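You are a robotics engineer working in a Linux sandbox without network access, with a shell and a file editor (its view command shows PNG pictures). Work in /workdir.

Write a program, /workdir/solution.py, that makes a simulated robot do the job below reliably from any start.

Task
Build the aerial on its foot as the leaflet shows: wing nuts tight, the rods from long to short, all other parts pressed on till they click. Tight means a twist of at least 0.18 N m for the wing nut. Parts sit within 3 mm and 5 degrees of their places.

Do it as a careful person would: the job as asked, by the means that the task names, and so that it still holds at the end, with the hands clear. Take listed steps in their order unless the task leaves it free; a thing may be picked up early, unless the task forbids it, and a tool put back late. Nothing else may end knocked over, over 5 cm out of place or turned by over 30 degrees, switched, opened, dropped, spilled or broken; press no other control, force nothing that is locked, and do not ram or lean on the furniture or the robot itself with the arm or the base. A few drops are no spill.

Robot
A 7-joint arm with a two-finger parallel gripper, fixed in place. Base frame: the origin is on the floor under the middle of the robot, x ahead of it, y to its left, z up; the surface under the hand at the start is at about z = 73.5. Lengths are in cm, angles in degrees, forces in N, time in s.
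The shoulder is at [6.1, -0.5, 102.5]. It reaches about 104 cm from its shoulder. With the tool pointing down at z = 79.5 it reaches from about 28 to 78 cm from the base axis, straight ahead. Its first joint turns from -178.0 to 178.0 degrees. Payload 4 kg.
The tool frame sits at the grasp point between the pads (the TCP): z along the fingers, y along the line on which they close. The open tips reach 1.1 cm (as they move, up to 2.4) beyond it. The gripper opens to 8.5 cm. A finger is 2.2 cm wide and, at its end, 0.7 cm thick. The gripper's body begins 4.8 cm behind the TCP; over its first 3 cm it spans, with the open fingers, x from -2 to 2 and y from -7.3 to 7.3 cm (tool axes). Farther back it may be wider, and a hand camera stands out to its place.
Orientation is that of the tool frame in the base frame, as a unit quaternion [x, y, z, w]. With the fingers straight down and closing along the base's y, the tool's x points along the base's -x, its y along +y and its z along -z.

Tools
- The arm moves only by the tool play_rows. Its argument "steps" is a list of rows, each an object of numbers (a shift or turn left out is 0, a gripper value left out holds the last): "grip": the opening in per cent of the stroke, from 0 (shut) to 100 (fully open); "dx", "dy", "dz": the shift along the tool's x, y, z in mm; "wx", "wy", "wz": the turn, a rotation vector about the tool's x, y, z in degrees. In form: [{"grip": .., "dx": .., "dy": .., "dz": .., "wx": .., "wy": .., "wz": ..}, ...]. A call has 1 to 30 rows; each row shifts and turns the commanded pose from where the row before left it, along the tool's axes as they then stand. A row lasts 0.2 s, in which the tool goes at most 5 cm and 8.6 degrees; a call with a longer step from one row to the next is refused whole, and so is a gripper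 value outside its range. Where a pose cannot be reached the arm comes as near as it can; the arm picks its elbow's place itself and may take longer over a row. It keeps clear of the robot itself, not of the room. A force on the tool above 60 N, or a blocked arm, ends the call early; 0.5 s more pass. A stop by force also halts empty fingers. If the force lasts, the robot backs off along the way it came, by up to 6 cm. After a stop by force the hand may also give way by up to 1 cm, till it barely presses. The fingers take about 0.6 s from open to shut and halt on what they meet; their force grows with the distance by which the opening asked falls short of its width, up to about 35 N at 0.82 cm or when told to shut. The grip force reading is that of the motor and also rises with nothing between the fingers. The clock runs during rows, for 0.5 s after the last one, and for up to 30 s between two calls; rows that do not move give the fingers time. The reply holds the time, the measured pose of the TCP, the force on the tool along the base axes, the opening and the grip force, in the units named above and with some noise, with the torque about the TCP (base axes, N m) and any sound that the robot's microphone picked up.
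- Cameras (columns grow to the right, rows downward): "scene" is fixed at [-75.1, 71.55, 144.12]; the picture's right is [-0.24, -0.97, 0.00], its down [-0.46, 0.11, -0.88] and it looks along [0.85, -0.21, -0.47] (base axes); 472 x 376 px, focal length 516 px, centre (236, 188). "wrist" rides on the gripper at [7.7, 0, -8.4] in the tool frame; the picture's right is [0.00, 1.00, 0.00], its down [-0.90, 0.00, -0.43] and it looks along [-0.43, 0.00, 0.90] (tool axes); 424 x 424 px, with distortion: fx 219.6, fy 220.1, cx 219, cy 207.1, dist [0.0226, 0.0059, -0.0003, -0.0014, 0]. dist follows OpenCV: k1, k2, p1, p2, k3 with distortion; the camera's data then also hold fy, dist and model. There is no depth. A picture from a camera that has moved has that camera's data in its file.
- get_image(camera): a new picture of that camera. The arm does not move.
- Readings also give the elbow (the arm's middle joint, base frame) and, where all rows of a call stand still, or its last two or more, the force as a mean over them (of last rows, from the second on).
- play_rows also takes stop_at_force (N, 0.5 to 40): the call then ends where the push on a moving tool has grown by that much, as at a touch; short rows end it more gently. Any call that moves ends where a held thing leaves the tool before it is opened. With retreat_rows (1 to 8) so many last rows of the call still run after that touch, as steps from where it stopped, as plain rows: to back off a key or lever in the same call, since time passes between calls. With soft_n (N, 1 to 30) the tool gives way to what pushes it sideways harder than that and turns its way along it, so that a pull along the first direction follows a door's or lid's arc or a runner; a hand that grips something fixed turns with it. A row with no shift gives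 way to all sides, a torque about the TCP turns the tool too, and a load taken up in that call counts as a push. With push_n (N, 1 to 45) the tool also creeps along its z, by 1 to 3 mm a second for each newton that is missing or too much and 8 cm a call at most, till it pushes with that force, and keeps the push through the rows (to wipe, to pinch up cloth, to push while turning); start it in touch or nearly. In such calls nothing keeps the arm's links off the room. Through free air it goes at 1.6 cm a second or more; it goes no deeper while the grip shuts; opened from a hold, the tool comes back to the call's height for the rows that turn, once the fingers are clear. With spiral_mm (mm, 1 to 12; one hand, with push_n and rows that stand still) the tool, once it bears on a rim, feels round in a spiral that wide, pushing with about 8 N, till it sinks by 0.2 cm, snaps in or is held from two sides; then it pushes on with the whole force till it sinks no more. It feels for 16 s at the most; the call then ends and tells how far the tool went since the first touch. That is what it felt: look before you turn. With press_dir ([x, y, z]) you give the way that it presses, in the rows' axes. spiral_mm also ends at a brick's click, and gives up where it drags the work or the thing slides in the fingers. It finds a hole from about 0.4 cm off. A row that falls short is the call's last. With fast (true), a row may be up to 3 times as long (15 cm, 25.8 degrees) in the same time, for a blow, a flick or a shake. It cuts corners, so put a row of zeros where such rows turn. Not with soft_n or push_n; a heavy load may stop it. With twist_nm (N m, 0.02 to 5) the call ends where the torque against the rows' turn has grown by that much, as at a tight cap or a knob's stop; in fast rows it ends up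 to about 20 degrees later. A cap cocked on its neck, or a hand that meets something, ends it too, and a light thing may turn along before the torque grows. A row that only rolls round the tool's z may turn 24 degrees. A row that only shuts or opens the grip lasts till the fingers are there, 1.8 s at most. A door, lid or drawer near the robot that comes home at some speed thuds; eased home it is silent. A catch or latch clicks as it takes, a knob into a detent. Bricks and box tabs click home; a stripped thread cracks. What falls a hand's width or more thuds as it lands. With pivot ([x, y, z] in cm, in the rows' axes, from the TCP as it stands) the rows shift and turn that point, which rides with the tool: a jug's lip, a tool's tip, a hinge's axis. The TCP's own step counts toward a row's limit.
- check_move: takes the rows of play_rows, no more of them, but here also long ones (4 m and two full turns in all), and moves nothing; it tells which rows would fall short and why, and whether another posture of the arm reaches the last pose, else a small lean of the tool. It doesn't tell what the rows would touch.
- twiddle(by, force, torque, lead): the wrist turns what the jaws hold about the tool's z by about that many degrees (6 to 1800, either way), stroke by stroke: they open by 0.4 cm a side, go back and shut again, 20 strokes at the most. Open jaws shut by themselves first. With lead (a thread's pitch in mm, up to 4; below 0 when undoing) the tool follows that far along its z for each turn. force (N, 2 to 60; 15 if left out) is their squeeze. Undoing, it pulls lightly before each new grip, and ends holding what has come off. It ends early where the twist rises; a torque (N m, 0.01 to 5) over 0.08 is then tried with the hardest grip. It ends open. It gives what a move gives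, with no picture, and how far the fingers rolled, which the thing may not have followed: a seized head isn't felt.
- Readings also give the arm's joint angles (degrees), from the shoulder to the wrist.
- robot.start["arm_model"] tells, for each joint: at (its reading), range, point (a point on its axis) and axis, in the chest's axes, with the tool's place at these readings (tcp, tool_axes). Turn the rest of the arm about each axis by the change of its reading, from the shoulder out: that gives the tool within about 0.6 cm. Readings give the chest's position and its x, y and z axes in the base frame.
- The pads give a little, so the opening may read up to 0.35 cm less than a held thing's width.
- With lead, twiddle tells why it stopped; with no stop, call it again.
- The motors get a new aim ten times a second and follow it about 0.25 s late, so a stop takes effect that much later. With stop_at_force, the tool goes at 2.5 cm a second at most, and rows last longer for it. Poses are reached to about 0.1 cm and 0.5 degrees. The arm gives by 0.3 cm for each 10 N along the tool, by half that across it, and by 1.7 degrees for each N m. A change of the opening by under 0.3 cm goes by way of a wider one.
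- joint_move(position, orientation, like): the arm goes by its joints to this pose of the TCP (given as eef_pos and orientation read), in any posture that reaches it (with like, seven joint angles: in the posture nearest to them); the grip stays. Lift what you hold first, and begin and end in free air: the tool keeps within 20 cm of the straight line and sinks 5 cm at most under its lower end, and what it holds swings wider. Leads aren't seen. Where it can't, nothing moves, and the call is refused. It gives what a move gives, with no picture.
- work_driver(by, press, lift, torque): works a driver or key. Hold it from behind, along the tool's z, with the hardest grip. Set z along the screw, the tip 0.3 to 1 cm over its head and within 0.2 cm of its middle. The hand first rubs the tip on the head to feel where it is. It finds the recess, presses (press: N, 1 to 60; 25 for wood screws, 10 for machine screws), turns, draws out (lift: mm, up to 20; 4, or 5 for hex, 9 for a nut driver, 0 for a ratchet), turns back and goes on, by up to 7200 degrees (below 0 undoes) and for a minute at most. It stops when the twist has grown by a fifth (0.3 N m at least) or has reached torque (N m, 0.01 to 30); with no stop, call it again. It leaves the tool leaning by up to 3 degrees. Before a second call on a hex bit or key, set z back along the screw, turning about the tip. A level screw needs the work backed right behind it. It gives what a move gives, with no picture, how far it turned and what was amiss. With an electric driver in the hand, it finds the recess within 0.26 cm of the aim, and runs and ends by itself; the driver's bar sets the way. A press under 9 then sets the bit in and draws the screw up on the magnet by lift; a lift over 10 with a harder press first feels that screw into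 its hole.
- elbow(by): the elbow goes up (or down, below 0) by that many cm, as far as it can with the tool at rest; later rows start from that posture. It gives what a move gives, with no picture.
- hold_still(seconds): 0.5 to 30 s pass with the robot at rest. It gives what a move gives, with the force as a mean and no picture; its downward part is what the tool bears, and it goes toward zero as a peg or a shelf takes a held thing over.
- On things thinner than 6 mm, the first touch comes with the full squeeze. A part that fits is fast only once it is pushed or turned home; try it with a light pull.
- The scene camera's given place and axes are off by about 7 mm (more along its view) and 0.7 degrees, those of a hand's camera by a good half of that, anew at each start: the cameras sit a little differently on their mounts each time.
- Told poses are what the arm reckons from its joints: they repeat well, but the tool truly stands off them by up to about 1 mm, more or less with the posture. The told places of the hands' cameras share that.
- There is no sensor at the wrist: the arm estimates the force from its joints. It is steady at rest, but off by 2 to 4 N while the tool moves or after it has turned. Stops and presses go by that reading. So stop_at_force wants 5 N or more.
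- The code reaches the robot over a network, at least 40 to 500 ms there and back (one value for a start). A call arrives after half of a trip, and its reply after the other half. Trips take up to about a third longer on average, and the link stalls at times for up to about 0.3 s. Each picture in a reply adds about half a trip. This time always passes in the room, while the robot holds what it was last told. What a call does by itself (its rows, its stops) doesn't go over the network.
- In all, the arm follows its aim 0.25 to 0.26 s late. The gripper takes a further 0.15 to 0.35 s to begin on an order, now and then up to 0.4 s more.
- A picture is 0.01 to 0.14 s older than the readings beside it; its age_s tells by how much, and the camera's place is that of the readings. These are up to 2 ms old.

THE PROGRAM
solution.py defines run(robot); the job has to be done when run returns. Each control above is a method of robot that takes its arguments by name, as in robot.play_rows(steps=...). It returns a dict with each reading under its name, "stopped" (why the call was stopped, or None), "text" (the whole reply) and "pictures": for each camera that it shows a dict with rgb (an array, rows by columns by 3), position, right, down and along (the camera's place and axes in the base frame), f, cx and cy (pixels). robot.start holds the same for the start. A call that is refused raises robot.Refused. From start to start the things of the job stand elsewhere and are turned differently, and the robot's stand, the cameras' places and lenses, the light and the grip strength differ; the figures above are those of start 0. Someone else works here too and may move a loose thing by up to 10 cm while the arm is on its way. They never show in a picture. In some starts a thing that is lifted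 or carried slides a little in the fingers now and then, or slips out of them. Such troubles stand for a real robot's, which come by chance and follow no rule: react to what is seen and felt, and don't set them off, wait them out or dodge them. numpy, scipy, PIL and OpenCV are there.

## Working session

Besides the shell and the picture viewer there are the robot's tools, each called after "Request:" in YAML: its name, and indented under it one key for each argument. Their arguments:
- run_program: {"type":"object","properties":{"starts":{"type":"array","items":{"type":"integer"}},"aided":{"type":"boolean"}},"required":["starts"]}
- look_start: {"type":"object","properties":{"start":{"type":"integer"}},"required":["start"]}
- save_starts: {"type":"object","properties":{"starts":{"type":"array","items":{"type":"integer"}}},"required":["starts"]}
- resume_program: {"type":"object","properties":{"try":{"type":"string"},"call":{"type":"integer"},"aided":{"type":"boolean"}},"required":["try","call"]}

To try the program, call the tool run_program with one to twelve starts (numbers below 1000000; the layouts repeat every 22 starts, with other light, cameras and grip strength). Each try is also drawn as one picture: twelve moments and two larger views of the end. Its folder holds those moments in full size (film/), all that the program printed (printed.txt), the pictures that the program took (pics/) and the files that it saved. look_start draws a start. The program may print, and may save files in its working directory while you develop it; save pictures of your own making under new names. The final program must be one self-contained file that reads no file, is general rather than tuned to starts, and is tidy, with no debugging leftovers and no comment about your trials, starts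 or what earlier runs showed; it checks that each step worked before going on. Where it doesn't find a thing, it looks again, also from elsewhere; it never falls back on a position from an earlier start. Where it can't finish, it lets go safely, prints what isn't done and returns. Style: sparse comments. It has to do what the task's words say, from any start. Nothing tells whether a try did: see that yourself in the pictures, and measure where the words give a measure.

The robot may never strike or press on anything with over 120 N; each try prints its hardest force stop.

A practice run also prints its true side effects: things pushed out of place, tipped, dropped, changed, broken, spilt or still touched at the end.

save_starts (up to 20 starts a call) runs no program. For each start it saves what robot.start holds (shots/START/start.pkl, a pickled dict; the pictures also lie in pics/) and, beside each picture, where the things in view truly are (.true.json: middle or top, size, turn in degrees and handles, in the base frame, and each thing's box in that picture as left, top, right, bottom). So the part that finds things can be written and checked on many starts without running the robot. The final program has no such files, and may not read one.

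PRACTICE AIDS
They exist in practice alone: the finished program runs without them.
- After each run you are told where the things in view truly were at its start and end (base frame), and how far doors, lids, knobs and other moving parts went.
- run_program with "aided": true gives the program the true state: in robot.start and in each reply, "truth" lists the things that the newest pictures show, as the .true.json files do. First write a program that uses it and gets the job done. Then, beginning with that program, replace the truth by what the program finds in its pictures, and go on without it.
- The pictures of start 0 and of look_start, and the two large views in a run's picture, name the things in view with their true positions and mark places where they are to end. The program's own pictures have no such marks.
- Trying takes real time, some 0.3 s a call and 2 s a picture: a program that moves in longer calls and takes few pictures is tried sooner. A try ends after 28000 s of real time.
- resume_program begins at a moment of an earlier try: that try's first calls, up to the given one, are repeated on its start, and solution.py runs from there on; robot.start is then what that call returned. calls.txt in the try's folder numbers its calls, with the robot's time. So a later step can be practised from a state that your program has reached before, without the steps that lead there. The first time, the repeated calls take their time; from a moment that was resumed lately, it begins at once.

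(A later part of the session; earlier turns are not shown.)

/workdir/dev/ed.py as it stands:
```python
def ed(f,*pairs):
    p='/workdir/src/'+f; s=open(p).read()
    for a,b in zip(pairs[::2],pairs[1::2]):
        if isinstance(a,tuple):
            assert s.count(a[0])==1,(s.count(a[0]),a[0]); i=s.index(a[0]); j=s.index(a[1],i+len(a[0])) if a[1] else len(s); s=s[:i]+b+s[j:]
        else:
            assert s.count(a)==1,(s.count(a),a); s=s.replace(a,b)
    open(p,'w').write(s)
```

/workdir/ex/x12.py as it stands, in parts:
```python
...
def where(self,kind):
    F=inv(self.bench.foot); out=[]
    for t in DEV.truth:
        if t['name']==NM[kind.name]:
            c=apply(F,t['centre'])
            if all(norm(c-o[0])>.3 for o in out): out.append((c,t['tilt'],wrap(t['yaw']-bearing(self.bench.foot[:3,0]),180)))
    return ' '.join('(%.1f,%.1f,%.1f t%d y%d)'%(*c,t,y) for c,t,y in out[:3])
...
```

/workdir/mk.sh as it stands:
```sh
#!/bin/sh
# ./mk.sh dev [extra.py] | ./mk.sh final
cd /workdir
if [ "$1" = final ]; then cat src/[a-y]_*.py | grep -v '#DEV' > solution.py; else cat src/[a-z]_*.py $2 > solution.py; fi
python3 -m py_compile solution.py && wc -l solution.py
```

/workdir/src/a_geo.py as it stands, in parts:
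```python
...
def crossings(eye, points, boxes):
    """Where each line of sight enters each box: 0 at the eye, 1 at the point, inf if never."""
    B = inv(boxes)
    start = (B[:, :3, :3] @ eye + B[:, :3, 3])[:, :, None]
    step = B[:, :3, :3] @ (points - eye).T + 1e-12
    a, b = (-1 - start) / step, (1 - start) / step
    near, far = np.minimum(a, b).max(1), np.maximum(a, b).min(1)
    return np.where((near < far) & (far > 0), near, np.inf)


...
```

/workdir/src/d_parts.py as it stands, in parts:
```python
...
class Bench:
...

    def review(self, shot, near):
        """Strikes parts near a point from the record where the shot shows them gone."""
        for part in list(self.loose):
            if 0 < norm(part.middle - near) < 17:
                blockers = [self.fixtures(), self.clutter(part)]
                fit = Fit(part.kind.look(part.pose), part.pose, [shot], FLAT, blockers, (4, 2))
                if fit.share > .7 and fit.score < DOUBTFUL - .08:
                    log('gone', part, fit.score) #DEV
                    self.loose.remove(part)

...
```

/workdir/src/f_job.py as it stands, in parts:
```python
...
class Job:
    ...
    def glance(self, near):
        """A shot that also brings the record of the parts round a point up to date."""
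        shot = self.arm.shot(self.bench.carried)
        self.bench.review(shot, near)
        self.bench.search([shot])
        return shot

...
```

```bash
cd /workdir && cat src/f_job.py | head -330
```

```text
# ---------------------------------------------------------------- job

NEAREST_VIEW = 38
OVER_BOARD = [(s * u, s * .45, 1) for s in SIDES for u in (-.9, -.3, .3, .9)]
ROUND_PLACE = (-11, -4, 0), (0, -12, 0), (11, -4, 0), (0, 5, 0)
IN_HAND = np.array([.3, .1, .01, .05, .05, 1])
SLIPPED = np.array([1, .1, .5, .05, 15, 1])
SEATED = np.array([.3, .3, .02, .03, .03, 2])
BEHIND_FINGERS = box((-20, -5, -3), (-1, 5, 3))
MISSES = (0, 0), (0, 0), (.07, 0), (-.07, 0), (0, .06), (0, -.06), (.15, 0), (-.15, 0)
PARENTS = {saddle: None, boom: saddle, plate: None, nut: None, balun: dipole, cover: dipole}
THREAD, PITCH, SLOT, PAST_WINGS = .6, .1, 1.5, 3.6
# Grip forces that mean a tight nut when reached so many times; each newton is 0.022 to 0.03 N m.
TIGHT = (15, 1), (12, 3), (9.5, 10)


def handiness(T):
    """Rates a tool pose on the foot: the camera belongs on the far side, or else wound back from there."""
    return T[:3, 0] @ (-1, 1, 0)


class Job:
    def __init__(self, robot):
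        self.arm, self.bench = Arm(robot), Bench()
        self.plan = Planner(self.arm, self.bench)
        self.grasp, self.lost, self.tight, self.unheard = None, None, [], 0

    def build(self):
        self.persist(self.get_bearings)
        self.persist(self.survey)
        for _ in range(3 * len(LEAFLET)):
            self.persist(self.next_step)
            if not self.bench.todo and not self.popped:
                return self.persist(self.withdraw)
        raise Trouble('parts keep coming off')

    def next_step(self):
        if self.popped:
            return self.press_back()
        nuts = [p for p in self.bench.mounted if p.kind is nut]
        slack = [p for p in nuts if p not in self.tight]
        if len(nuts) == 2 and slack:
            return self.tighten(slack[-1])
        kind, place = self.bench.todo[0]
        if kind is boom:
            self.make_room()
        for _ in range(6):
            self.take(self.find(kind), True)
            if self.grasp.for_mounting:
                return self.mount(place)
            self.lay_down()
        raise Trouble(f'the {kind.name} does not come to lie upright')

    def persist(self, step, *arguments):
        for tries_left in reversed(range(12)):
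            try:
                self.recover()
                return step(*arguments)
            except Trouble as why:
                print(f'Trouble: {why}.')
                log('TROUBLE', why) #DEV
                if not tries_left:
                    raise

    def give_up(self):
        try:
            self.recover()
        except Trouble as why:
            print(f'The hand could not be freed: {why}.')

    def report(self):
        print(f"Not mounted: {', '.join(kind.name for kind, _ in self.bench.todo) or 'nothing'}.")
        print(f'Wing nuts tight: {len(self.tight)} of 2. Clicks missing: {self.popped + self.unheard}.')

    # ---- moving

    @property
    def load(self):
        return joined([hand_boxes(self.arm.width), *[p.boxes for p in self.bench.carried]])

    def rise(self):
        here = self.arm.aim
        above = self.plan.above(here, self.load)
        if above[2, 3] > here[2, 3] + 1:
            self.arm.go(backed(here, min(STAND_OFF, above[2, 3] - here[2, 3])), above)

    def travel(self, T):
        self.rise()
        for V, joints in self.plan.route(T, self.load):
            self.arm.jump(V, joints)

    def view(self, eye, yaw=180, pitch=-15):
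        """A shot from this camera position, with yaw counted from the direction away from the robot."""
        T = pointing_down(eye, bearing(eye - self.arm.shoulder) + yaw, pitch) @ pose(-self.arm.eye[:3, 3])
        self.travel(self.arm.pulled_in(T))
        return self.arm.shot()

    def tour(self, eyes):
        for eye in eyes:
            try:
                yield self.view(eye)
            except Trouble as why:
                print(f'One view is left out: {why}.')

    # ---- looking round

    def find_foot(self):
        arm, bench = self.arm, self.bench
        heading = bearing((arm.pose if bench.foot is None else bench.foot)[:3, 3] - arm.shoulder)
        under_shoulder = np.r_[arm.shoulder[:2], bench.level]
        eyes = [apply(pose(under_shoulder, (heading + aside) * Z), (50, 0, 44)) for aside in (0, -35, 35, -70, 70)]
        if not any(bench.spot_foot(shot) for shot in self.tour(eyes)):
            raise Trouble("the aerial's foot is not in sight")

    def get_bearings(self):
        """Finds the foot, calibrates the camera on it, feels for its height and maps the board."""
        arm, bench, camera = self.arm, self.bench, self.arm.camera
        arm.grip(FULL_OPEN)
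        self.find_foot()
        heading, shots = bearing(bench.foot[:3, 3] - arm.shoulder), []
        overview = self.view(apply(bench.foot, (0, -2, 51)), bearing(-bench.foot[:3, 1]) - heading)
        camera.white = np.median(sample(overview.rgb, overview.project(apply(bench.foot, 9 * circle(40)))[None])[0], 0)
        for yaw, aside in ((215, 7), (280, -6), (145, -7), (80, 6)):
            eye = apply(pose(bench.foot[:3, 3], (heading + yaw) * Z), (-7, aside, 26))
            shots.append(self.view(eye, yaw, 0))
        bench.foot = calibrated_foot(camera, bench.foot, shots)

        touch = pointing_down(apply(bench.foot, (5.2, 0, DISC_HEIGHT + tip(0))), bearing(-bench.foot[:3, 0]))
        self.travel(self.plan.above(touch, hand_boxes(0)))
        arm.grip(0)
        arm.go(raised(touch, 8))
        if not bench.track_foot(arm.shot()):
            raise Trouble('the foot has been moved')
        arm.feel(-7.2 * Z, .4)
        if not .4 < arm.feel(-1.8 * Z) < 1.6:
            raise Trouble('the foot is not felt where it is seen')
        log('touch', arm.pose[2, 3] - touch[2, 3], arm.reading['contact_force'], camera.seat) #DEV
        bench.level += arm.pose[2, 3] - touch[2, 3]
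        bench.foot[2, 3] = bench.level
        self.rise()
        bench.foot = calibrated_foot(camera, bench.foot, shots)
        bench.map_board(overview)
        log('bearings', Part(None, bench.foot), camera.seat, camera.white, 2 * norm(bench.board[:3, :2], axis=0)) #DEV

    def views(self, spots, nearest_first=False):
        """Shots from over these spots, or as near to them as the arm allows, a little different each time."""
        arm, bench = self.arm, self.bench
        spots = spots + np.sin(2 * bench.surveys) * bench.foot[:3, :3] @ (4, 2, 0)
        bench.surveys += 1
        arm.grip(FULL_OPEN)
        out = (spots - arm.shoulder) * (1, 1, 0)
        eyes = spots + np.maximum(NEAREST_VIEW - norm(out, axis=1), 0)[:, None] * unit(out)
        eyes[:, 2] = bench.level + 30
        return self.tour(sorted(eyes, key=lambda eye: nearest_first * norm(eye - arm.pose[:3, 3])))

    def survey(self):
        self.bench.search(list(self.views(apply(self.bench.board, OVER_BOARD))), least=DOUBTFUL)
        log('survey', *self.bench.loose) #DEV

    def look_round(self, lost):
        """Searches from four sides for a part, in any pose, near where it was lost."""
        shots = list(self.views(apply(moved_to(self.bench.foot, lost.middle), ROUND_PLACE)))
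        self.bench.search_for(family_of(lost.kind), shots, (), DOUBTFUL, thorough=True)

    def look_everywhere(self, kind):
        bench, shots = self.bench, []
        bench.loose = [p for p in bench.loose if bench.wanted([p.kind]) >= 0]
        for shot in self.views(apply(bench.board, OVER_BOARD), True):
            bench.search([shot], shots)
            shots.append(shot)
            if bench.on_record(kind):
                return
        bench.search_for(family_of(kind), shots, (), DOUBTFUL, thorough=True)

    def find(self, kind):
        """The loose part of a kind to take next. One that has fallen goes first: it may be in the way."""
        bench = self.bench
        if not bench.on_record(kind):
            self.look_everywhere(kind)
        if not bench.on_record(kind) and self.lost and self.lost.kind is kind:
            self.look_round(self.lost)
        if not bench.on_record(kind):
            raise Trouble(f'no {kind.name} is in sight')
        return min(bench.on_record(kind), key=lambda p: (p.flat, norm(p.middle - self.arm.shoulder)))

    def glance(self, near):
        """A shot that also brings the record of the parts round a point up to date."""
        shot = self.arm.shot(self.bench.carried)
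        self.bench.review(shot, near)
        self.bench.search([shot])
        return shot

    # ---- taking and laying down

    def choose_grasp(self, part, for_mounting):
        return for_mounting and self.plan.direct(part, part) or self.plan.for_moving(part)

    def approach(self, part, for_mounting):
        """Brings the open fingers just short of a part, measuring it on the way; returns the grasp."""
        arm, bench, plan = self.arm, self.bench, self.plan
        kind, grasp = part.kind, self.choose_grasp(part, for_mounting)
        over = pointing_down(part.middle, bearing(arm.shoulder - part.middle), -20)
        shots = []
        for V in plan.lookouts(part.pose @ grasp.hold if grasp else over)[:1 if grasp and grasp.for_mounting else 2]:
            self.travel(V)
            shots.insert(0, self.glance(part.middle))
        for _ in range(5):
            before = part.pose
            if not bench.confirm(part, shots[:3]) or part.kind is not kind:
                bench.search(shots)
                raise Trouble(f'the {kind.name} is not where it was seen')
            if not grasp or not near(before, part.pose, .4, 4):
                grasp = self.choose_grasp(part, for_mounting)
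            if not grasp:
                return None
            T = part.pose @ grasp.hold
            short, above = backed(T, STAND_OFF), plan.above(T, grasp.hand(0))
            if near(arm.pose, short, 1, 7):
                return grasp
            self.rise()
            if not near(arm.pose, above, 12, 25):
                self.travel(above)
            arm.grip(grasp.opening)
            arm.go(above, short)
            shots.insert(0, arm.shot())
        raise Trouble(f'the {kind.name} looks different each time')

    def take(self, part, for_mounting):
        """Lifts a part, or else the neighbour that hems it in."""
        arm, bench = self.arm, self.bench
        grasp = self.approach(part, for_mounting)
        if not grasp:
            hemmed, part = part, self.plan.obstacle(part)
            grasp = part and self.approach(part, False)
            if not grasp:
                bench.doubt(hemmed)
                raise Trouble(f'the fingers cannot get at the {hemmed.kind.name}')
        T = part.pose @ grasp.hold
        log('take', part, 'mount' if grasp.for_mounting else 'move', grasp.width, grasp.opening, angle(T[:3, 2], -Z), arm.joints) #DEV
        if abs(arm.width - grasp.opening) > .2:
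            arm.grip(grasp.opening)
        arm.go(backed(T, 2.6))
        if arm.feel(2.6 * T[:3, 2], .4) > .2:
            self.note_miss(part, T)
            raise Trouble(f'the fingers met something beside the {part.kind.name}')
        off = (inv(arm.pose) @ T)[:3, 3] * (1, 0, 1)
        if not grasp.holds(arm.grip(0)):
            log('width', arm.width) #DEV
            arm.grip(grasp.opening)
            self.note_miss(part, T)
            raise Trouble(f'the fingers missed the {part.kind.name}')
        bench.loose.remove(part)
        bench.carried, self.grasp = [Part(part.kind, pose(off) @ inv(grasp.hold))], grasp
        way, grasp.way_out = [T @ step for step in grasp.way_out], STRAIGHT_OUT
        arm.go(*way, self.plan.above(way[-1], self.load))

    def note_miss(self, part, T):
        self.plan.avoid(T)
        if part.score < LIKELY:
            self.bench.doubt(part)

    def lay_down(self):
        arm, bench, grasp = self.arm, self.bench, self.grasp
        kind = bench.carried[0].kind
        for _ in range(3):
            part = Part(kind, self.plan.free_place(kind, grasp))
            T = part.pose @ grasp.hold
            self.travel(self.plan.above(T, self.load))
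            room = gap(part.boxes, bench.clutter(), 2.)
            self.glance(part.middle)
            if gap(part.boxes, bench.clutter(), 2.) >= room:
                break
        arm.go(raised(T, LIFT))
        steep = abs(T[2, 1])  # with one finger under the part, go lower and open less
        arm.feel(-(LIFT + .35 * steep) * Z, .3)
        self.let_go(.9 - .55 * steep)
        part = self.plan.landed(part)
        part.put_aside = True
        bench.loose.append(part)
        if kind is boom and part.pose[2, 2] < .7:
            self.roll_over(part)
        self.rise()
        log('laid', part) #DEV

    def roll_over(self, part):
        """Rolls the boom off its side by drawing the shut fingertips across its top."""
        arm, across = self.arm, unit(self.arm.aim[:3, 1] * (1, 1, 0))
        things = joined([self.bench.fixtures(), self.bench.clutter(part)])
        way = max((across, -across), key=lambda way: gap(pose(2 * way) @ part.boxes, things))
        T = frame(part.middle + .2 * way + (.6 + tip(0)) * Z, across, -Z)
        arm.go(backed(arm.aim, LIFT), raised(T, 1.5))
        arm.grip(0)
        arm.go(T, step=.2)
        arm.go(pose(2.8 * way - .5 * Z) @ T, step=.2)
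        part.pose = pose(1.5 * way) @ part.pose @ turn_about(boom.shape.middle, swing(Z, part.pose[2, :3]))

    def let_go(self, by=.9):
        self.arm.grip(self.arm.width + by)
        self.bench.carried = []

    def recover(self):
        """Gets back to an empty hand at a safe height, and looks where a lost part has landed."""
        arm, bench = self.arm, self.bench
        if bench.carried and arm.grip(0) < .2:
            self.lost = Part(bench.carried.pop().kind, arm.pose)
            self.rise()
            self.look_round(self.lost)
        self.rise()
        if bench.carried:
            self.lay_down()

    def make_room(self):
        for _ in LEAFLET:
            part = next(filter(self.plan.overhung, self.bench.loose), None)
            if not part:
                return
            self.take(part, False)
            self.lay_down()

    # ---- mounting

    def measure_held(self, shots):
        part, views = self.bench.carried[0], [s.in_tool_frame() for s in shots]
        kind, shape = part.kind, part.kind.shape
        if kind in RODS:
            part.pose = centred(any_rod.shape, part.pose, views[:1], IN_HAND).pose
            part.kind = rod_by_length(self.bench.rods_left, part.pose, views, SLIPPED, [[BEHIND_FINGERS]])
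            if part.kind is not kind:
```

```bash
cd /workdir && cat src/f_job.py | tail -n +331; cat src/z_dev.py; cat dev/p1.py
```

```text
                raise Trouble(f'the rod in the hand is not the {kind.name}')
        slipped = Fit(shape, part.pose, views[:1], SLIPPED, reaches=(12, 8, 5, 3, 2, 2))
        fit, newest = Fit(shape, part.pose, views, IN_HAND), Fit(shape, part.pose, views[:1], IN_HAND)
        fit = newest if newest.score > fit.score + .07 else fit
        log('held', fit.score, slipped.score, delta(fit.pose @ self.grasp.hold), delta(slipped.pose @ self.grasp.hold)) #DEV
        fit = slipped if slipped.score > fit.score + .15 else fit
        moved = fit.pose @ self.grasp.hold
        if fit.score < .3 or angle(moved[:3, 2], Z) > 4 or not -.15 < moved[2, 3] < .6:
            raise Trouble(f'the {kind.name} has slid in the fingers')
        part.pose = fit.pose

    def measure_seat(self, kind, seat, shots):
        """Where a part is to end, going by the thing that it is put onto, or the cover over that."""
        bench = self.bench
        marks = [p for p in bench.mounted if p.kind is PARENTS.get(kind, boom) or p.kind is kind is cover]
        parent = marks[-1] if marks else None
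        shape, base = (parent.kind.shape, parent.pose) if parent else (FOOT, np.eye(4))
        blockers = [bench.foot @ p.boxes for p in bench.mounted if p is not parent]
        fit = Fit(shape, slid(shape, bench.foot @ base, shots[-1], .4, blockers)[1], shots, SEATED, blockers)
        log('seat', fit.overall, delta(inv(bench.foot @ seat) @ fit.pose @ inv(base) @ seat)) #DEV
        if fit.overall < .33:
            raise Trouble(f'the seat of the {kind.name} is not seen')
        return fit.pose @ inv(base) @ seat

    def hover(self, T):
        """Goes above a tool pose given in the foot's frame, following the foot if it has been moved."""
        bench = self.bench
        for _ in range(3):
            self.travel(self.plan.above(bench.foot @ T, self.load))
            shot = self.arm.shot(bench.carried)
            if bench.track_foot(shot):
                return shot
            self.find_foot()
        raise Trouble('the foot does not stay put')

    def mount(self, place):
        arm, bench = self.arm, self.bench
        part = bench.carried[0]
        kind = part.kind
        seats = [pose(place, yaw * Z) for yaw in {boom: (0,), nut: (90, 270)}.get(kind, (0, 180))]
        seat = max(seats, key=lambda S: handiness(S @ self.grasp.hold))
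        shots = [self.hover(seat @ self.grasp.hold)]
        gap_above = kind.stroke + .5
        T = bench.foot @ seat @ inv(part.pose)
        arm.go(raised(T, gap_above + 1.5))
        arm.feel(-1.5 * Z, .3)
        for miss in MISSES:
            shots = [arm.shot(bench.carried), shots[-1]]
            self.measure_held(shots)
            T = self.measure_seat(kind, seat, shots) @ inv(part.pose)
            arm.go(raised(T, gap_above - .1) @ pose((*miss, 0)))
            if self.push_home(kind, T[2, 3]):
                break
            arm.go(raised(arm.aim, T[2, 3] + gap_above - arm.aim[2, 3]), step=.5)
        else:
            raise Trouble(f'the {kind.name} does not go on')
        if kind is nut:
            bench.carried = []
            self.run_down(np.r_[(T @ part.pose)[:2, 3], T[2, 3]])
        else:
            self.let_go()
            self.rise()
            if not bench.sits(Part(kind, seat), [arm.shot()]):
                raise Trouble(f'the {kind.name} is not in its place')
        bench.mounted.append(Part(kind, seat))
        log('MOUNTED', Part(kind, bench.foot @ seat)) #DEV

    def push_home(self, kind, height):
        """Lowers the held part till the tool is at this height; tells whether it went home."""
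        arm = self.arm
        height += THREAD * (kind is nut)
        if arm.pose[2, 3] > height + 2 and (arm.feel(-.9 * Z) > .1 or arm.sink(height + .3, .3) > .1):
            log('rim', arm.pose[2, 3] - height, arm.reading['contact_force']) #DEV
            return False
        if kind is cover:
            blocked = arm.sink(height + .45) > .15
            log('half', arm.pose[2, 3] - height, arm.reading['contact_force']) #DEV
            if self.popped:
                raise Trouble('a part has come loose under the cover')
            if blocked:
                return False
        snaps = arm.snaps
        arm.sink(height - .3)
        log('down', arm.pose[2, 3] - height, arm.reading['contact_force'], arm.snaps - snaps) #DEV
        if not kind.clicks:
            return abs(arm.pose[2, 3] - height) < .22
        for force in (6, 8.5):
            if arm.snaps == snaps and arm.pose[2, 3] < height + .35:
                arm.call('play_rows', steps=[{}] * 8, push_n=force)
                log('push', arm.pose[2, 3] - height, arm.reading['contact_force'], arm.snaps - snaps) #DEV
        return arm.snaps > snaps

    # ---- mounted parts

    def reach_for(self, part, opening, clearance=2.5):
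        """Brings the fingers over a mounted part; returns the grasp and the tool's pose for it."""
        grasp = max(mounting_grasps(part.kind), key=lambda g: handiness(part.pose @ g.hold))
        shot = self.hover(part.pose @ grasp.hold)
        T = self.measure_seat(part.kind, part.pose, [shot]) @ grasp.hold
        self.arm.grip(opening)
        self.arm.go(raised(T, clearance))
        return grasp, T

    def withdraw(self):
        """Takes the hand well clear of the aerial and returns shots of it from two sides."""
        self.arm.grip(FULL_OPEN)
        return [self.view(apply(self.bench.foot, (u, 2, 34))) for u in (9, -9)]

    @property
    def popped(self):
        """How many parts have come loose again, going by the sounds."""
        held = self.arm.snaps - self.arm.pops + self.unheard
        return max(sum(p.kind.clicks for p in self.bench.mounted) - held, 0)

    def press_back(self):
        """Strikes off what has fallen, then presses on one part after another till the loose one clicks."""
        bench, last = self.bench, self.bench.mounted[-1]
        shots = self.withdraw()
        if not bench.track_foot(shots[0]):
            self.find_foot()
        bench.mounted = [p for p in bench.mounted if not p.kind.clicks or bench.sits(p, shots)]
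        lid = next((p for p in bench.mounted if p.kind is cover), None)
        for part in sorted(bench.mounted, key=lambda p: norm(p.middle - last.middle)):
            if self.popped and part.kind.clicks and not (lid and part.kind is balun):
                self.press(part)
        if self.popped and lid:
            self.take_off(lid)
        else:
            self.unheard += self.popped

    def press(self, part):
        arm, kind = self.arm, part.kind
        width = kind.grips[0][2]
        top = kind.shape.corners[:, 2].max() + tip(width - 1.2) - kind.tips - tip(width)
        T = self.reach_for(part, width - 1.2, top + 1.5)[1]
        arm.sink(T[2, 3] + top - .3)
        log('pressed', kind.name, arm.pose[2, 3] - T[2, 3] - top, arm.reading['contact_force'], self.popped) #DEV
        self.rise()

    def take_off(self, part):
        arm, bench = self.arm, self.bench
        grasp, T = self.reach_for(part, part.kind.grips[0][2] + 1.6)
        if arm.sink(T[2, 3], .3) > .3 or abs(arm.grip(0) - grasp.width) > .35:
            self.let_go()
            raise Trouble(f'the fingers missed the {part.kind.name}')
        bench.mounted.remove(part)
        bench.carried, self.grasp = [Part(part.kind, inv(grasp.hold))], grasp
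        arm.go(raised(T, LIFT), step=.1)
        self.lay_down()

    # ---- wing nuts

    def wind_back(self, place, opening):
        """Opens and takes the wrist back by a half turn if it is near its stop."""
        if self.arm.wound < -45:
            self.arm.grip(PAST_WINGS)
            self.arm.roll(-180, place)
            self.arm.grip(opening)

    def run_down(self, stud):
        """Starts a nut by its wing tips, then spins it nearly home with its wings loose between the pads."""
        arm, turned = self.arm, self.arm.wound
        free = 360 * THREAD / PITCH - 80

        def place():
            return stud + (THREAD - PITCH * turned / 360) * Z

        arm.grip(2.5)
        arm.roll(turned, place())
        arm.grip(PAST_WINGS)
        arm.roll(-90 if arm.wound < 30 else 90, place())
        arm.grip(SLOT)
        while turned < free - 30:
            self.wind_back(place(), SLOT)
            by = min(arm.wound + 90, free - turned)
            turned += by
            if arm.roll(by, place(), twist_nm=.7) or arm.squeeze > 5:
                log('snug', turned, arm.width, arm.reading['stopped']) #DEV
                break
        arm.grip(PAST_WINGS)

    def seize_hub(self, stud):
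        """Turns the fingers till they close on a nut's hub, beside its wings."""
        for _ in range(7):
            if 1 < self.arm.grip(0) < 1.7:
                return True
            self.arm.grip(PAST_WINGS)
            self.arm.roll(30, stud)
            self.wind_back(stud, PAST_WINGS)
        return False

    def tighten(self, part):
        """Turns a nut a little at a time. Its wings pry at the pads, so the grip force shows the torque."""
        arm, bench = self.arm, self.bench
        grasp, T = self.reach_for(part, PAST_WINGS)
        stud, forces = T[:3, 3], np.zeros(1)
        if arm.sink(stud[2], .3) > .3:
            raise Trouble('the fingers met something beside the wing nut')
        if self.seize_hub(stud):
            arm.grip(SLOT)
            for _ in range(130):
                self.wind_back(stud, SLOT)
                arm.roll(np.interp(forces[-1], (2, 3, 8), (20, 10, 8)), stud, step=7)
                forces = np.r_[forces, arm.squeeze * (SLOT < arm.width < 2.6)]
                if any((forces > least).sum() >= times for least, times in TIGHT):
                    log('TIGHT', len(forces), forces[-14:], arm.width) #DEV
                    self.tight.append(part)
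                    arm.grip(PAST_WINGS)
                    return
        log('slack', forces[-14:], arm.width) #DEV
        bench.mounted.remove(part)
        if 1 < arm.grip(0) < 1.7:
            self.grasp = Grasp(grasp.hold @ turn(90 * Z), nut.grips[1][2])
            bench.carried = [Part(nut, inv(self.grasp.hold))]
        else:
            arm.grip(PAST_WINGS)
        raise Trouble('the wing nut has not taken its thread')


def run(robot):
    job = Job(robot)
    try:
        job.build()
    except Trouble:
        job.give_up()
    job.report()


import os, pickle, time, traceback
NM={'saddle':'boom saddle','boom':'aerial boom','clamp plate':'clamp plate','wing nut':'wing nut','dipole':'dipole loop','balun':'balun block','cover':'dipole cover','reflector':'reflector rod','long rod':'long director rod','medium rod':'medium director rod','short rod':'short director rod'}
HT={'saddle':1.5,'boom':1.5,'clamp plate':.9,'wing nut':1.8,'dipole':2.5,'balun':2,'cover':1.5}
class DEV: resume=None; now=[]; truth=[]; t=0; n=0; out=None; job=None
def delta(T): return np.r_[T[:3,3],rotation_of(T)]
def show(a):
    if isinstance(a,Part):
        name=NM[a.kind.name] if a.kind else 'aerial foot'
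        c=apply(a.pose,[-1.07*(a.kind is boom),0,HT.get(a.kind.name,2.2)/2 if a.kind else 5.45])
        s='<%s %.2f (%.1f,%.1f) t%.0f'%(a.kind.name[:6] if a.kind else 'foot',a.score,*c[:2],angle(a.pose[:3,2],Z))
        T=[t for t in DEV.truth if t['name']==name]
        if T:
            t=min(T,key=lambda t:round(norm(c-t['centre'])/3)); e=c-t['centre']
            s+=' e%.2f,%.2f,%.2f y%.0f'%(*e,wrap(bearing(a.pose[:3,0])-t['yaw'],180))+(' T%d'%t['tilt'] if t['tilt'] else '')
        return s+'>'
    if isinstance(a,np.ndarray): return '['+' '.join(('%.2f'%v if abs(v)<10 else '%.0f'%v).replace('0.','.') for v in a)+']'
    if isinstance(a,float): return '%.2f'%a
    return str(a)[:110]
def log(*a):
    s='%4.0f #%d '%(DEV.t,DEV.n-1)+' '.join(show(x) for x in a)
    if DEV.out: DEV.out.write(s+'\n'); DEV.out.flush()
    elif os.environ.get('LOG'): print(s)
def state(job):
    b=job.bench; f=lambda L:[(p.kind.name,p.pose,p.score) for p in L]
    return dict(level=b.level,foot=None if b.foot is None else b.foot.copy(),board=b.board,leaflet=b.leaflet,mounted=f(b.mounted),loose=f(b.loose),carried=f(b.carried),seat=job.arm.camera.seat,white=job.arm.camera.white,hold=job.grasp and (job.grasp.hold,job.grasp.width))
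class Spy:
    def __init__(s,r): s.r=r; s.start=DEV.resume[0] if DEV.resume else r.start; pickle.dump(dict(s.start),open('start.pk','wb')); s.Refused=r.Refused; s.calls=open('calls.log','w'); s.w=r.start['width']
    def __getattr__(s,name):
        def f(**k):
            r=getattr(s.r,name)(**k)
            if name=='get_image':
                T=r.get('truth') or []
                DEV.truth=T+[t for t in DEV.truth if t not in T][:40]
                d=dict(r['pictures']['wrist'],truth=T,width=s.w,t=DEV.t,state=state(DEV.job),tool=told_place(r['pictures']['wrist'])@inv(DEV.job.arm.eye)); DEV.n+=1
                with open('shots.pk','ab') as o: pickle.dump(d,o)
            else:
                DEV.t=r['time']; s.w=r['width']; DEV.now=r.get('truth') or []
                o={a:b for a,b in k.items() if a not in('steps','position','orientation','like')}
                print(r['time'],name,len(k.get('steps',[])),k.get('steps',[{}])[0].get('grip',''),o or '',r['eef_pos'],'F',r['contact_force'],'T',r['torque'],'w',r['width'],r['gripper_force'],'j',[round(v) for v in r['joint angles']],r.get('heard',''),(r['stopped'] or '')[:70],'REACH' if 'out of reach' in r['text'] else '',file=s.calls,flush=True)
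                if r.get('heard') and r['heard']!='snap': log('HEARD',r['heard'])
            return r
        return f
_init=Job.__init__
def _spy_init(s,r):
    _init(s,r); DEV.job=s
    if DEV.resume:
        st=DEV.resume[1]; b=s.bench; s.arm.reading=r.r.start; s.arm.aim=s.arm.pose
        s.arm.camera.seat,s.arm.camera.white=st['seat'],st['white']
        for k in ('level','foot','board','leaflet'): setattr(b,k,st[k])
        for k in ('mounted','loose','carried'): setattr(b,k,[Part({k.name:k for k,_ in LEAFLET}[n],T,sc) for n,T,sc in st[k]])
        if len(b.mounted)>5: s.tight=[p for p in b.mounted if p.kind is nut]
        s.grasp=st['hold'] and Grasp(*st['hold']); s.get_bearings=s.survey=lambda:None
Job.__init__=_spy_init
_run=run
def run(robot):
    DEV.out=open('log.txt','w')
    try: _run(Spy(robot))
    except Exception: log('CRASH'); DEV.out.write(traceback.format_exc()); print('CRASH')
    import resource
    log('END cpu',time.process_time(),'MB',resource.getrusage(0).ru_maxrss//1000)
exec(open('/workdir/dev/util.py').read())
import json
INV={v:KINDS[k] for k,v in NM.items()}
for i in map(int,sys.argv[1:]):
    T=[]
    for c in('scene','wrist'):
        for x in json.load(open(f'/workdir/shots/{i}/pics/000_{c}.true.json'))['things']:
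            if not any(x['centre']==y['centre'] for y in T): T.append(x)
    b=Bench(); b.foot=tpose(T[0]); b.board=b.foot@box((-43,-22.5,-1.1),(43,15.5,0)); b.leaflet=[[b.foot@pose(19*Y,-28*X)@box((-22,0,-1),(22,15,30))]]
    for t in T[1:]:
        if t['name'] in INV:
            P=tpose(t); k=INV[t['name']]
            if t['tilt']>60: P=P@turn(round(t['tilt']/90)*90*Y); P=raised(P,t['foot_top_z'][0]-lowest(P@k.shape.solids))
            elif t['tilt']>5: continue
            b.loose.append(Part(k,P))
    arm=Arm(FakeRobot); pl=Planner(arm,b); out=[]; t0=time.time()
    def goto(T,load):
        try:
            r=pl.route(T,load)
            if len(r)>1: out.append('detour%d'%len(r))
        except Trouble: out.append('NOWAY'); return
        arm.reading=dict(arm.reading,**{'eef_pos':T[:3,3],'orientation':Rotation.from_matrix(T[:3,:3]).as_quat(),'joint angles':r[-1][1],'width':3.})
    def fetch(p,g):
        T=p.pose@g.hold; load=joined([g.hand(0),inv(T)@p.boxes]); goto(pl.lookouts(T)[0],g.hand(0)); goto(pl.above(T,load),g.hand(0)); b.loose.remove(p); return load
    def move(p):
        t=time.time(); g=pl.for_moving(p)
        if not g: out.append('NOGRASP '+p.kind.name); b.loose.remove(p); return
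        load=fetch(p,g); P=pl.free_place(p.kind,g); goto(pl.above(P@g.hold,load),load)
        out.append('%s w%.1f s%.0f>%.0f t%.0f (%.0f,%.0f) %.1fs'%(p.kind.name[:4],g.width,angle((p.pose@g.hold)[:3,2],-Z),angle((P@g.hold)[:3,2],-Z),angle(P[:3,2],Z),*(inv(b.foot)@P)[:2,3],time.time()-t))
        P=P@turn(swing(np.round(P[2,:3]),P[2,:3])); b.loose.append(Part(p.kind,raised(P,b.level-lowest(P@p.kind.shape.solids))))
    kinds=[k for k,_ in LEAFLET]
    for kind,place in LEAFLET:
        if kind is boom:
            for p in list(b.loose):
                A=finished_aerial(kinds.index(p.kind)+kinds.count(p.kind)-1)
                if gap(raised(p.boxes,7),b.aerial(A),10.)<9 and p.kind is not boom and not pl.direct(p,p,A,1.2): move(p)
            out.append('|')
        for _ in range(4):
            c=[p for p in b.loose if p.kind is kind]
            if not c: break
            p=min(c,key=lambda p:norm(p.middle-arm.shoulder)); g=pl.direct(p,p)
            if g:
                load=fetch(p,g); S=max([pose(place,y*Z) for y in {boom:(0,),nut:(90,270)}.get(kind,(0,180))],key=lambda S:(S@g.hold)[:3,0]@(-1,1,0))
                goto(pl.above(b.foot@S@g.hold,load),load); break
            move(p)
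        b.mounted.append(Part(kind,pose(place)))
    print(i,'%.0fs'%(time.time()-t0),'; '.join(out))
```

```bash
cd /workdir && python3 - <<'E'
exec(open('dev/ed.py').read())
ed('src/a_geo.py',"""    near, far = np.minimum(a, b).max(1), np.maximum(a, b).min(1)
    return np.where((near < far) & (far > 0), near, np.inf)""","""    enters, leaves = np.minimum(a, b).max(1), np.maximum(a, b).min(1)
    return np.where((enters < leaves) & (leaves > 0), enters, np.inf)""")
ed('src/d_parts.py',"def review(self, shot, near):","def review(self, shot, point):","norm(part.middle - near) < 17","norm(part.middle - point) < 17")
ed('src/f_job.py',"def glance(self, near):","def glance(self, point):","self.bench.review(shot, near)","self.bench.review(shot, point)")
E
./mk.sh dev; (timeout 550 python3 dev/p1.py 0 1 2 3 4 5 6 7 8 9 10 > /tmp/a.txt 2>&1 &  timeout 550 python3 dev/p1.py 11 12 13 14 15 16 17 18 19 20 21 > /tmp/b.txt 2>&1; wait); cat /tmp/a.txt /tmp/b.txt | cut -c1-330
```

```text
2155 solution.py
0 31s wing w3.0 s0>0 t0 (27,-12) 3.7s; balu w1.9 s0>0 t0 (-30,-15) 3.8s; cove w3.6 s0>0 t0 (-27,6) 2.8s; long w1.8 s0>0 t0 (27,4) 5.6s; medi w1.8 s0>0 t0 (22,-10) 5.2s; |; medi w1.8 s10>10 t0 (32,4) 4.5s; shor w1.8 s20>20 t0 (32,-2) 4.6s
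1 29s clam w2.2 s0>0 t0 (35,-15) 3.6s; refl w1.8 s0>0 t0 (-30,-12) 8.1s; long w1.8 s0>0 t0 (25,-10) 5.4s; medi w1.8 s0>0 t0 (25,9) 6.1s; |; shor w1.8 s0>0 t0 (32,-2) 5.0s
2 21s clam w2.2 s0>0 t0 (27,-15) 3.1s; balu w1.9 s0>0 t0 (-25,6) 3.3s; long w1.8 s0>0 t0 (27,6) 5.5s; medi w1.8 s0>0 t0 (22,-10) 5.9s; |; clam w7.0 s0>0 t0 (15,-15) 2.9s
3 31s clam w2.2 s0>0 t0 (32,-12) 3.2s; wing w3.0 s0>0 t0 (-27,-15) 3.5s; balu w1.9 s0>0 t0 (-25,6) 3.1s; medi w1.8 s0>0 t0 (25,-7) 2.5s; |; wing w3.0 s10>10 t0 (32,-12) 3.2s; long w1.8 s10>10 t0 (32,-12) 6.8s; medi w1.8 s10>10 t0 (30,-4) 3.3s; shor w0.7 s33>33 t0 (32,-7) 4.9s
4 30s clam w2.2 s0>0 t0 (27,-15) 3.0s; wing w3.0 s10>10 t0 (32,-12) 3.8s; medi w1.8 s0>0 t0 (22,-10) 2.4s; |; clam w7.0 s0>0 t0 (15,-15) 2.9s; wing w3.0 s10>10 t0 (5,-15) 3.7s; long w1.8 s10>10 t0 (35,-15) 5.6s; medi w1.8 s20>20 t0 (22,-12) 3.4s; shor w0.7 s29>29 t0 (32,-12) 4.6s
5 24s balu w1.9 s0>0 t0 (-27,-15) 3.5s; cove w3.6 s0>0 t0 (-27,4) 3.3s; medi w1.8 s0>0 t0 (25,-10) 2.4s; |; wing w1.4 s10>10 t0 (17,-15) 3.6s; long w0.7 s21>21 t0 (35,-15) 4.9s; shor w1.8 s10>10 t0 (32,-2) 5.5s
6 29s balu w1.9 s10>10 t0 (-27,4) 3.0s; cove w3.6 s0>0 t0 (-27,-4) 3.7s; long w1.8 s0>0 t0 (30,-12) 4.9s; medi w1.8 s0>0 t0 (27,4) 6.4s; |; refl w1.8 s10>10 t0 (-32,-12) 6.8s; shor w0.7 s9>9 t0 (32,4) 4.3s
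7 41s clam w2.2 s0>0 t0 (35,-15) 3.3s; balu w1.9 s0>0 t0 (-27,-7) 4.0s; long w1.8 s10>10 t0 (25,-10) 5.1s; medi w1.8 s0>0 t0 (-30,-15) 5.2s; |; wing w3.0 s10>10 t0 (-27,4) 4.1s; wing w1.4 s10>10 t0 (0,-15) 3.5s; dipo w3.6 s10>10 t0 (0,-15) 5.9s; medi w1.8 s20>20 t0 (22,-12) 4.8s; shor w0.7 s29>29 t0 (32,-12) 4.8s
8 42s clam w2.2 s0>0 t0 (-27,-10) 3.9s; wing w3.0 s10>10 t0 (27,-15) 3.4s; long w1.8 s0>0 t0 (32,-12) 5.1s; medi w1.8 s0>0 t0 (25,-10) 5.5s; |; wing w1.4 s20>20 t0 (17,-15) 3.6s; wing w1.4 s10>10 t0 (12,-15) 3.6s; refl w1.8 s0>0 t0 (-32,-10) 7.7s; NOGRASP long rod; medi w1.8 s10>10 t0 (22,-12) 3.2s; shor w0.7 s27>27 t0 (32,-7) 4
9 26s balu w1.9 s0>0 t0 (-27,-7) 4.1s; cove w3.6 s0>0 t0 (-27,6) 3.1s; medi w1.8 s0>0 t0 (35,-15) 3.3s; |; long w1.8 s10>10 t0 (22,-12) 5.2s; medi w1.8 s10>10 t0 (22,-12) 4.4s; shor w1.8 s10>10 t0 (32,1) 5.5s
10 35s clam w2.2 s0>0 t0 (35,-15) 3.4s; balu w1.9 s0>0 t0 (-27,-7) 3.8s; cove w3.6 s0>0 t0 (-27,6) 3.3s; long w1.8 s0>0 t0 (27,-15) 5.3s; medi w1.8 s0>0 t0 (22,-10) 6.7s; |; dipo w3.6 s10>10 t0 (-35,-2) 7.7s; shor w0.7 s18>18 t0 (32,1) 4.5s
11 37s wing w3.0 s0>0 t0 (-27,-7) 3.6s; cove w3.6 s0>0 t0 (-27,4) 3.4s; long w1.8 s0>0 t0 (27,-12) 5.0s; medi w1.8 s0>0 t0 (22,-10) 5.3s; |; wing w3.0 s10>10 t0 (-30,-7) 3.0s; dipo w3.6 s0>0 t0 (-32,-12) 5.5s; long w1.8 s10>10 t0 (35,-15) 3.3s; medi w1.8 s10>10 t0 (22,-12) 3.1s; shor w0.7 s27>27 t0 (32,-7) 4.3s
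12 37s clam w2.2 s0>0 t0 (27,-15) 3.1s; cove w3.6 s0>0 t0 (-27,-12) 3.5s; long w1.8 s0>0 t0 (32,-12) 5.0s; medi w1.8 s0>0 t0 (22,-10) 5.7s; |; clam w7.0 s0>0 t0 (15,-15) 2.6s; wing w1.4 s20>20 t0 (15,-15) 3.7s; long w1.8 s10>10 t0 (35,-15) 3.3s; medi w1.8 s20>20 t0 (22,-12) 4.6s; shor w0.7 s27>27 t0 (27,-2) 5.2s
13 36s clam w2.2 s0>0 t0 (12,-15) 3.5s; balu w1.9 s0>0 t0 (-30,-4) 4.3s; cove w3.6 s0>0 t0 (-32,4) 3.7s; long w1.8 s0>0 t0 (35,-15) 5.7s; medi w1.8 s0>0 t0 (22,-12) 5.8s; |; detour2; long w2.2 s40>50 t90 (35,-15) 2.8s; long w0.7 s18>59 t13 (35,-15) 4.6s; shor w0.7 s27>27 t0 (30,1) 4.8s
14 34s long w1.8 s0>0 t0 (27,-15) 5.3s; medi w1.8 s0>0 t0 (22,-10) 6.2s; |; wing w3.0 s10>10 t0 (15,-15) 4.0s; refl w1.8 s10>10 t0 (-32,4) 9.1s; balu w1.9 s0>0 t0 (-32,4) 4.1s; shor w1.8 s20>20 t0 (32,-4) 4.6s
15 26s clam w2.2 s0>0 t0 (-27,-10) 3.5s; cove w3.6 s0>0 t0 (-27,4) 3.2s; long w1.8 s20>20 t0 (27,-15) 5.7s; medi w1.8 s0>0 t0 (22,-10) 5.3s; |; medi w1.8 s20>20 t0 (22,-12) 3.7s; shor w1.8 s30>30 t0 (30,-4) 4.3s
16 37s wing w3.0 s0>0 t0 (27,-15) 3.6s; balu w1.9 s0>0 t0 (-27,-15) 3.2s; cove w3.6 s0>0 t0 (-27,-4) 3.8s; long w1.8 s0>0 t0 (32,-12) 4.7s; medi w1.8 s0>0 t0 (22,-10) 5.2s; |; wing w3.0 s0>0 t0 (15,-15) 4.1s; long w1.8 s10>10 t0 (35,-15) 3.4s; medi w1.8 s30>30 t0 (22,-12) 4.3s; shor w1.8 s20>20 t0 (30,-4) 4.6s
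17 19s clam w2.2 s0>0 t0 (-30,-15) 3.6s; cove w3.6 s0>0 t0 (-27,-7) 3.0s; long w1.8 s0>0 t0 (27,4) 6.3s; medi w1.8 s0>0 t0 (27,-12) 5.9s; |
18 20s clam w2.2 s0>0 t0 (30,-15) 3.2s; balu w1.9 s0>0 t0 (-25,6) 3.9s; cove w3.6 s0>0 t0 (-27,1) 3.6s; medi w1.8 s0>0 t0 (27,-4) 2.9s; |; dipo w0.6 s0>0 t0 (-30,-10) 6.3s
19 24s dipo w3.6 s10>10 t0 (-32,-2) 6.0s; cove w3.6 s0>0 t0 (-27,-15) 2.9s; long w1.8 s0>0 t0 (27,9) 5.8s; medi w1.8 s0>0 t0 (25,-10) 2.6s; |; refl w0.7 s13>13 t0 (-32,-2) 6.7s
20 18s wing w3.0 s0>0 t0 (-30,-4) 4.0s; long w1.8 s0>0 t0 (30,-12) 3.4s; medi w1.8 s0>0 t0 (27,4) 3.3s; |; detour2; shor w2.2 s40>50 t90 (32,-12) 2.5s; shor w0.7 s18>59 t13 (27,-7) 4.5s
21 31s clam w2.2 s0>0 t0 (27,-15) 3.1s; long w1.8 s0>0 t0 (37,-7) 4.8s; medi w1.8 s0>0 t0 (22,-10) 5.8s; |; clam w7.0 s0>0 t0 (15,-15) 2.8s; dipo w0.6 s0>0 t0 (-27,-15) 5.1s; long w0.7 s21>21 t0 (15,-15) 4.1s; shor w1.8 s10>10 t0 (32,-2) 4.6sTraceback (most recent call last):
  File "<stdin>", line 2, in <module>
  File "<string>", line 2, in ed
FileNotFoundError: [Errno 2] No such file or directory: '/workdir/src/src/a_geo.py'
```

```bash
cd /workdir && python3 - <<'E'
exec(open('dev/ed.py').read())
ed('a_geo.py',"""    near, far = np.minimum(a, b).max(1), np.maximum(a, b).min(1)
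    return np.where((near < far) & (far > 0), near, np.inf)""","""    enters, leaves = np.minimum(a, b).max(1), np.maximum(a, b).min(1)
    return np.where((enters < leaves) & (leaves > 0), enters, np.inf)""")
ed('d_parts.py',"def review(self, shot, near):","def review(self, shot, point):","norm(part.middle - near) < 17","norm(part.middle - point) < 17")
ed('f_job.py',"def glance(self, near):","def glance(self, point):","self.bench.review(shot, near)","self.bench.review(shot, point)")
E
./mk.sh dev; cat dev/sm.sh; cat src/[a-y]_*.py | grep -v '#DEV' | awk 'length>120'; python3 -m pyflakes solution.py 2>&1 | head; cp -r src src_bak_c; df -h /workdir | tail -1; du -sh runs
```

```text
2155 solution.py
#!/bin/sh
for d in /workdir/runs/$1_*; do echo "== $(basename $d) $(grep -c MOUNTED $d/log.txt) $(tail -1 $d/log.txt) $(tail -2 $d/printed.txt | tr '\n' ' ')"; grep -E "TROUBLE|HEARD|TIGHT|slack|snug|pressed|CRASH|Error|refused| rim " $d/log.txt | cut -c1-${2:-110}; done
python3.13: No module named pyflakes
/dev/vda        252G  9.0G   73G  12% /
7.4G	runs
```

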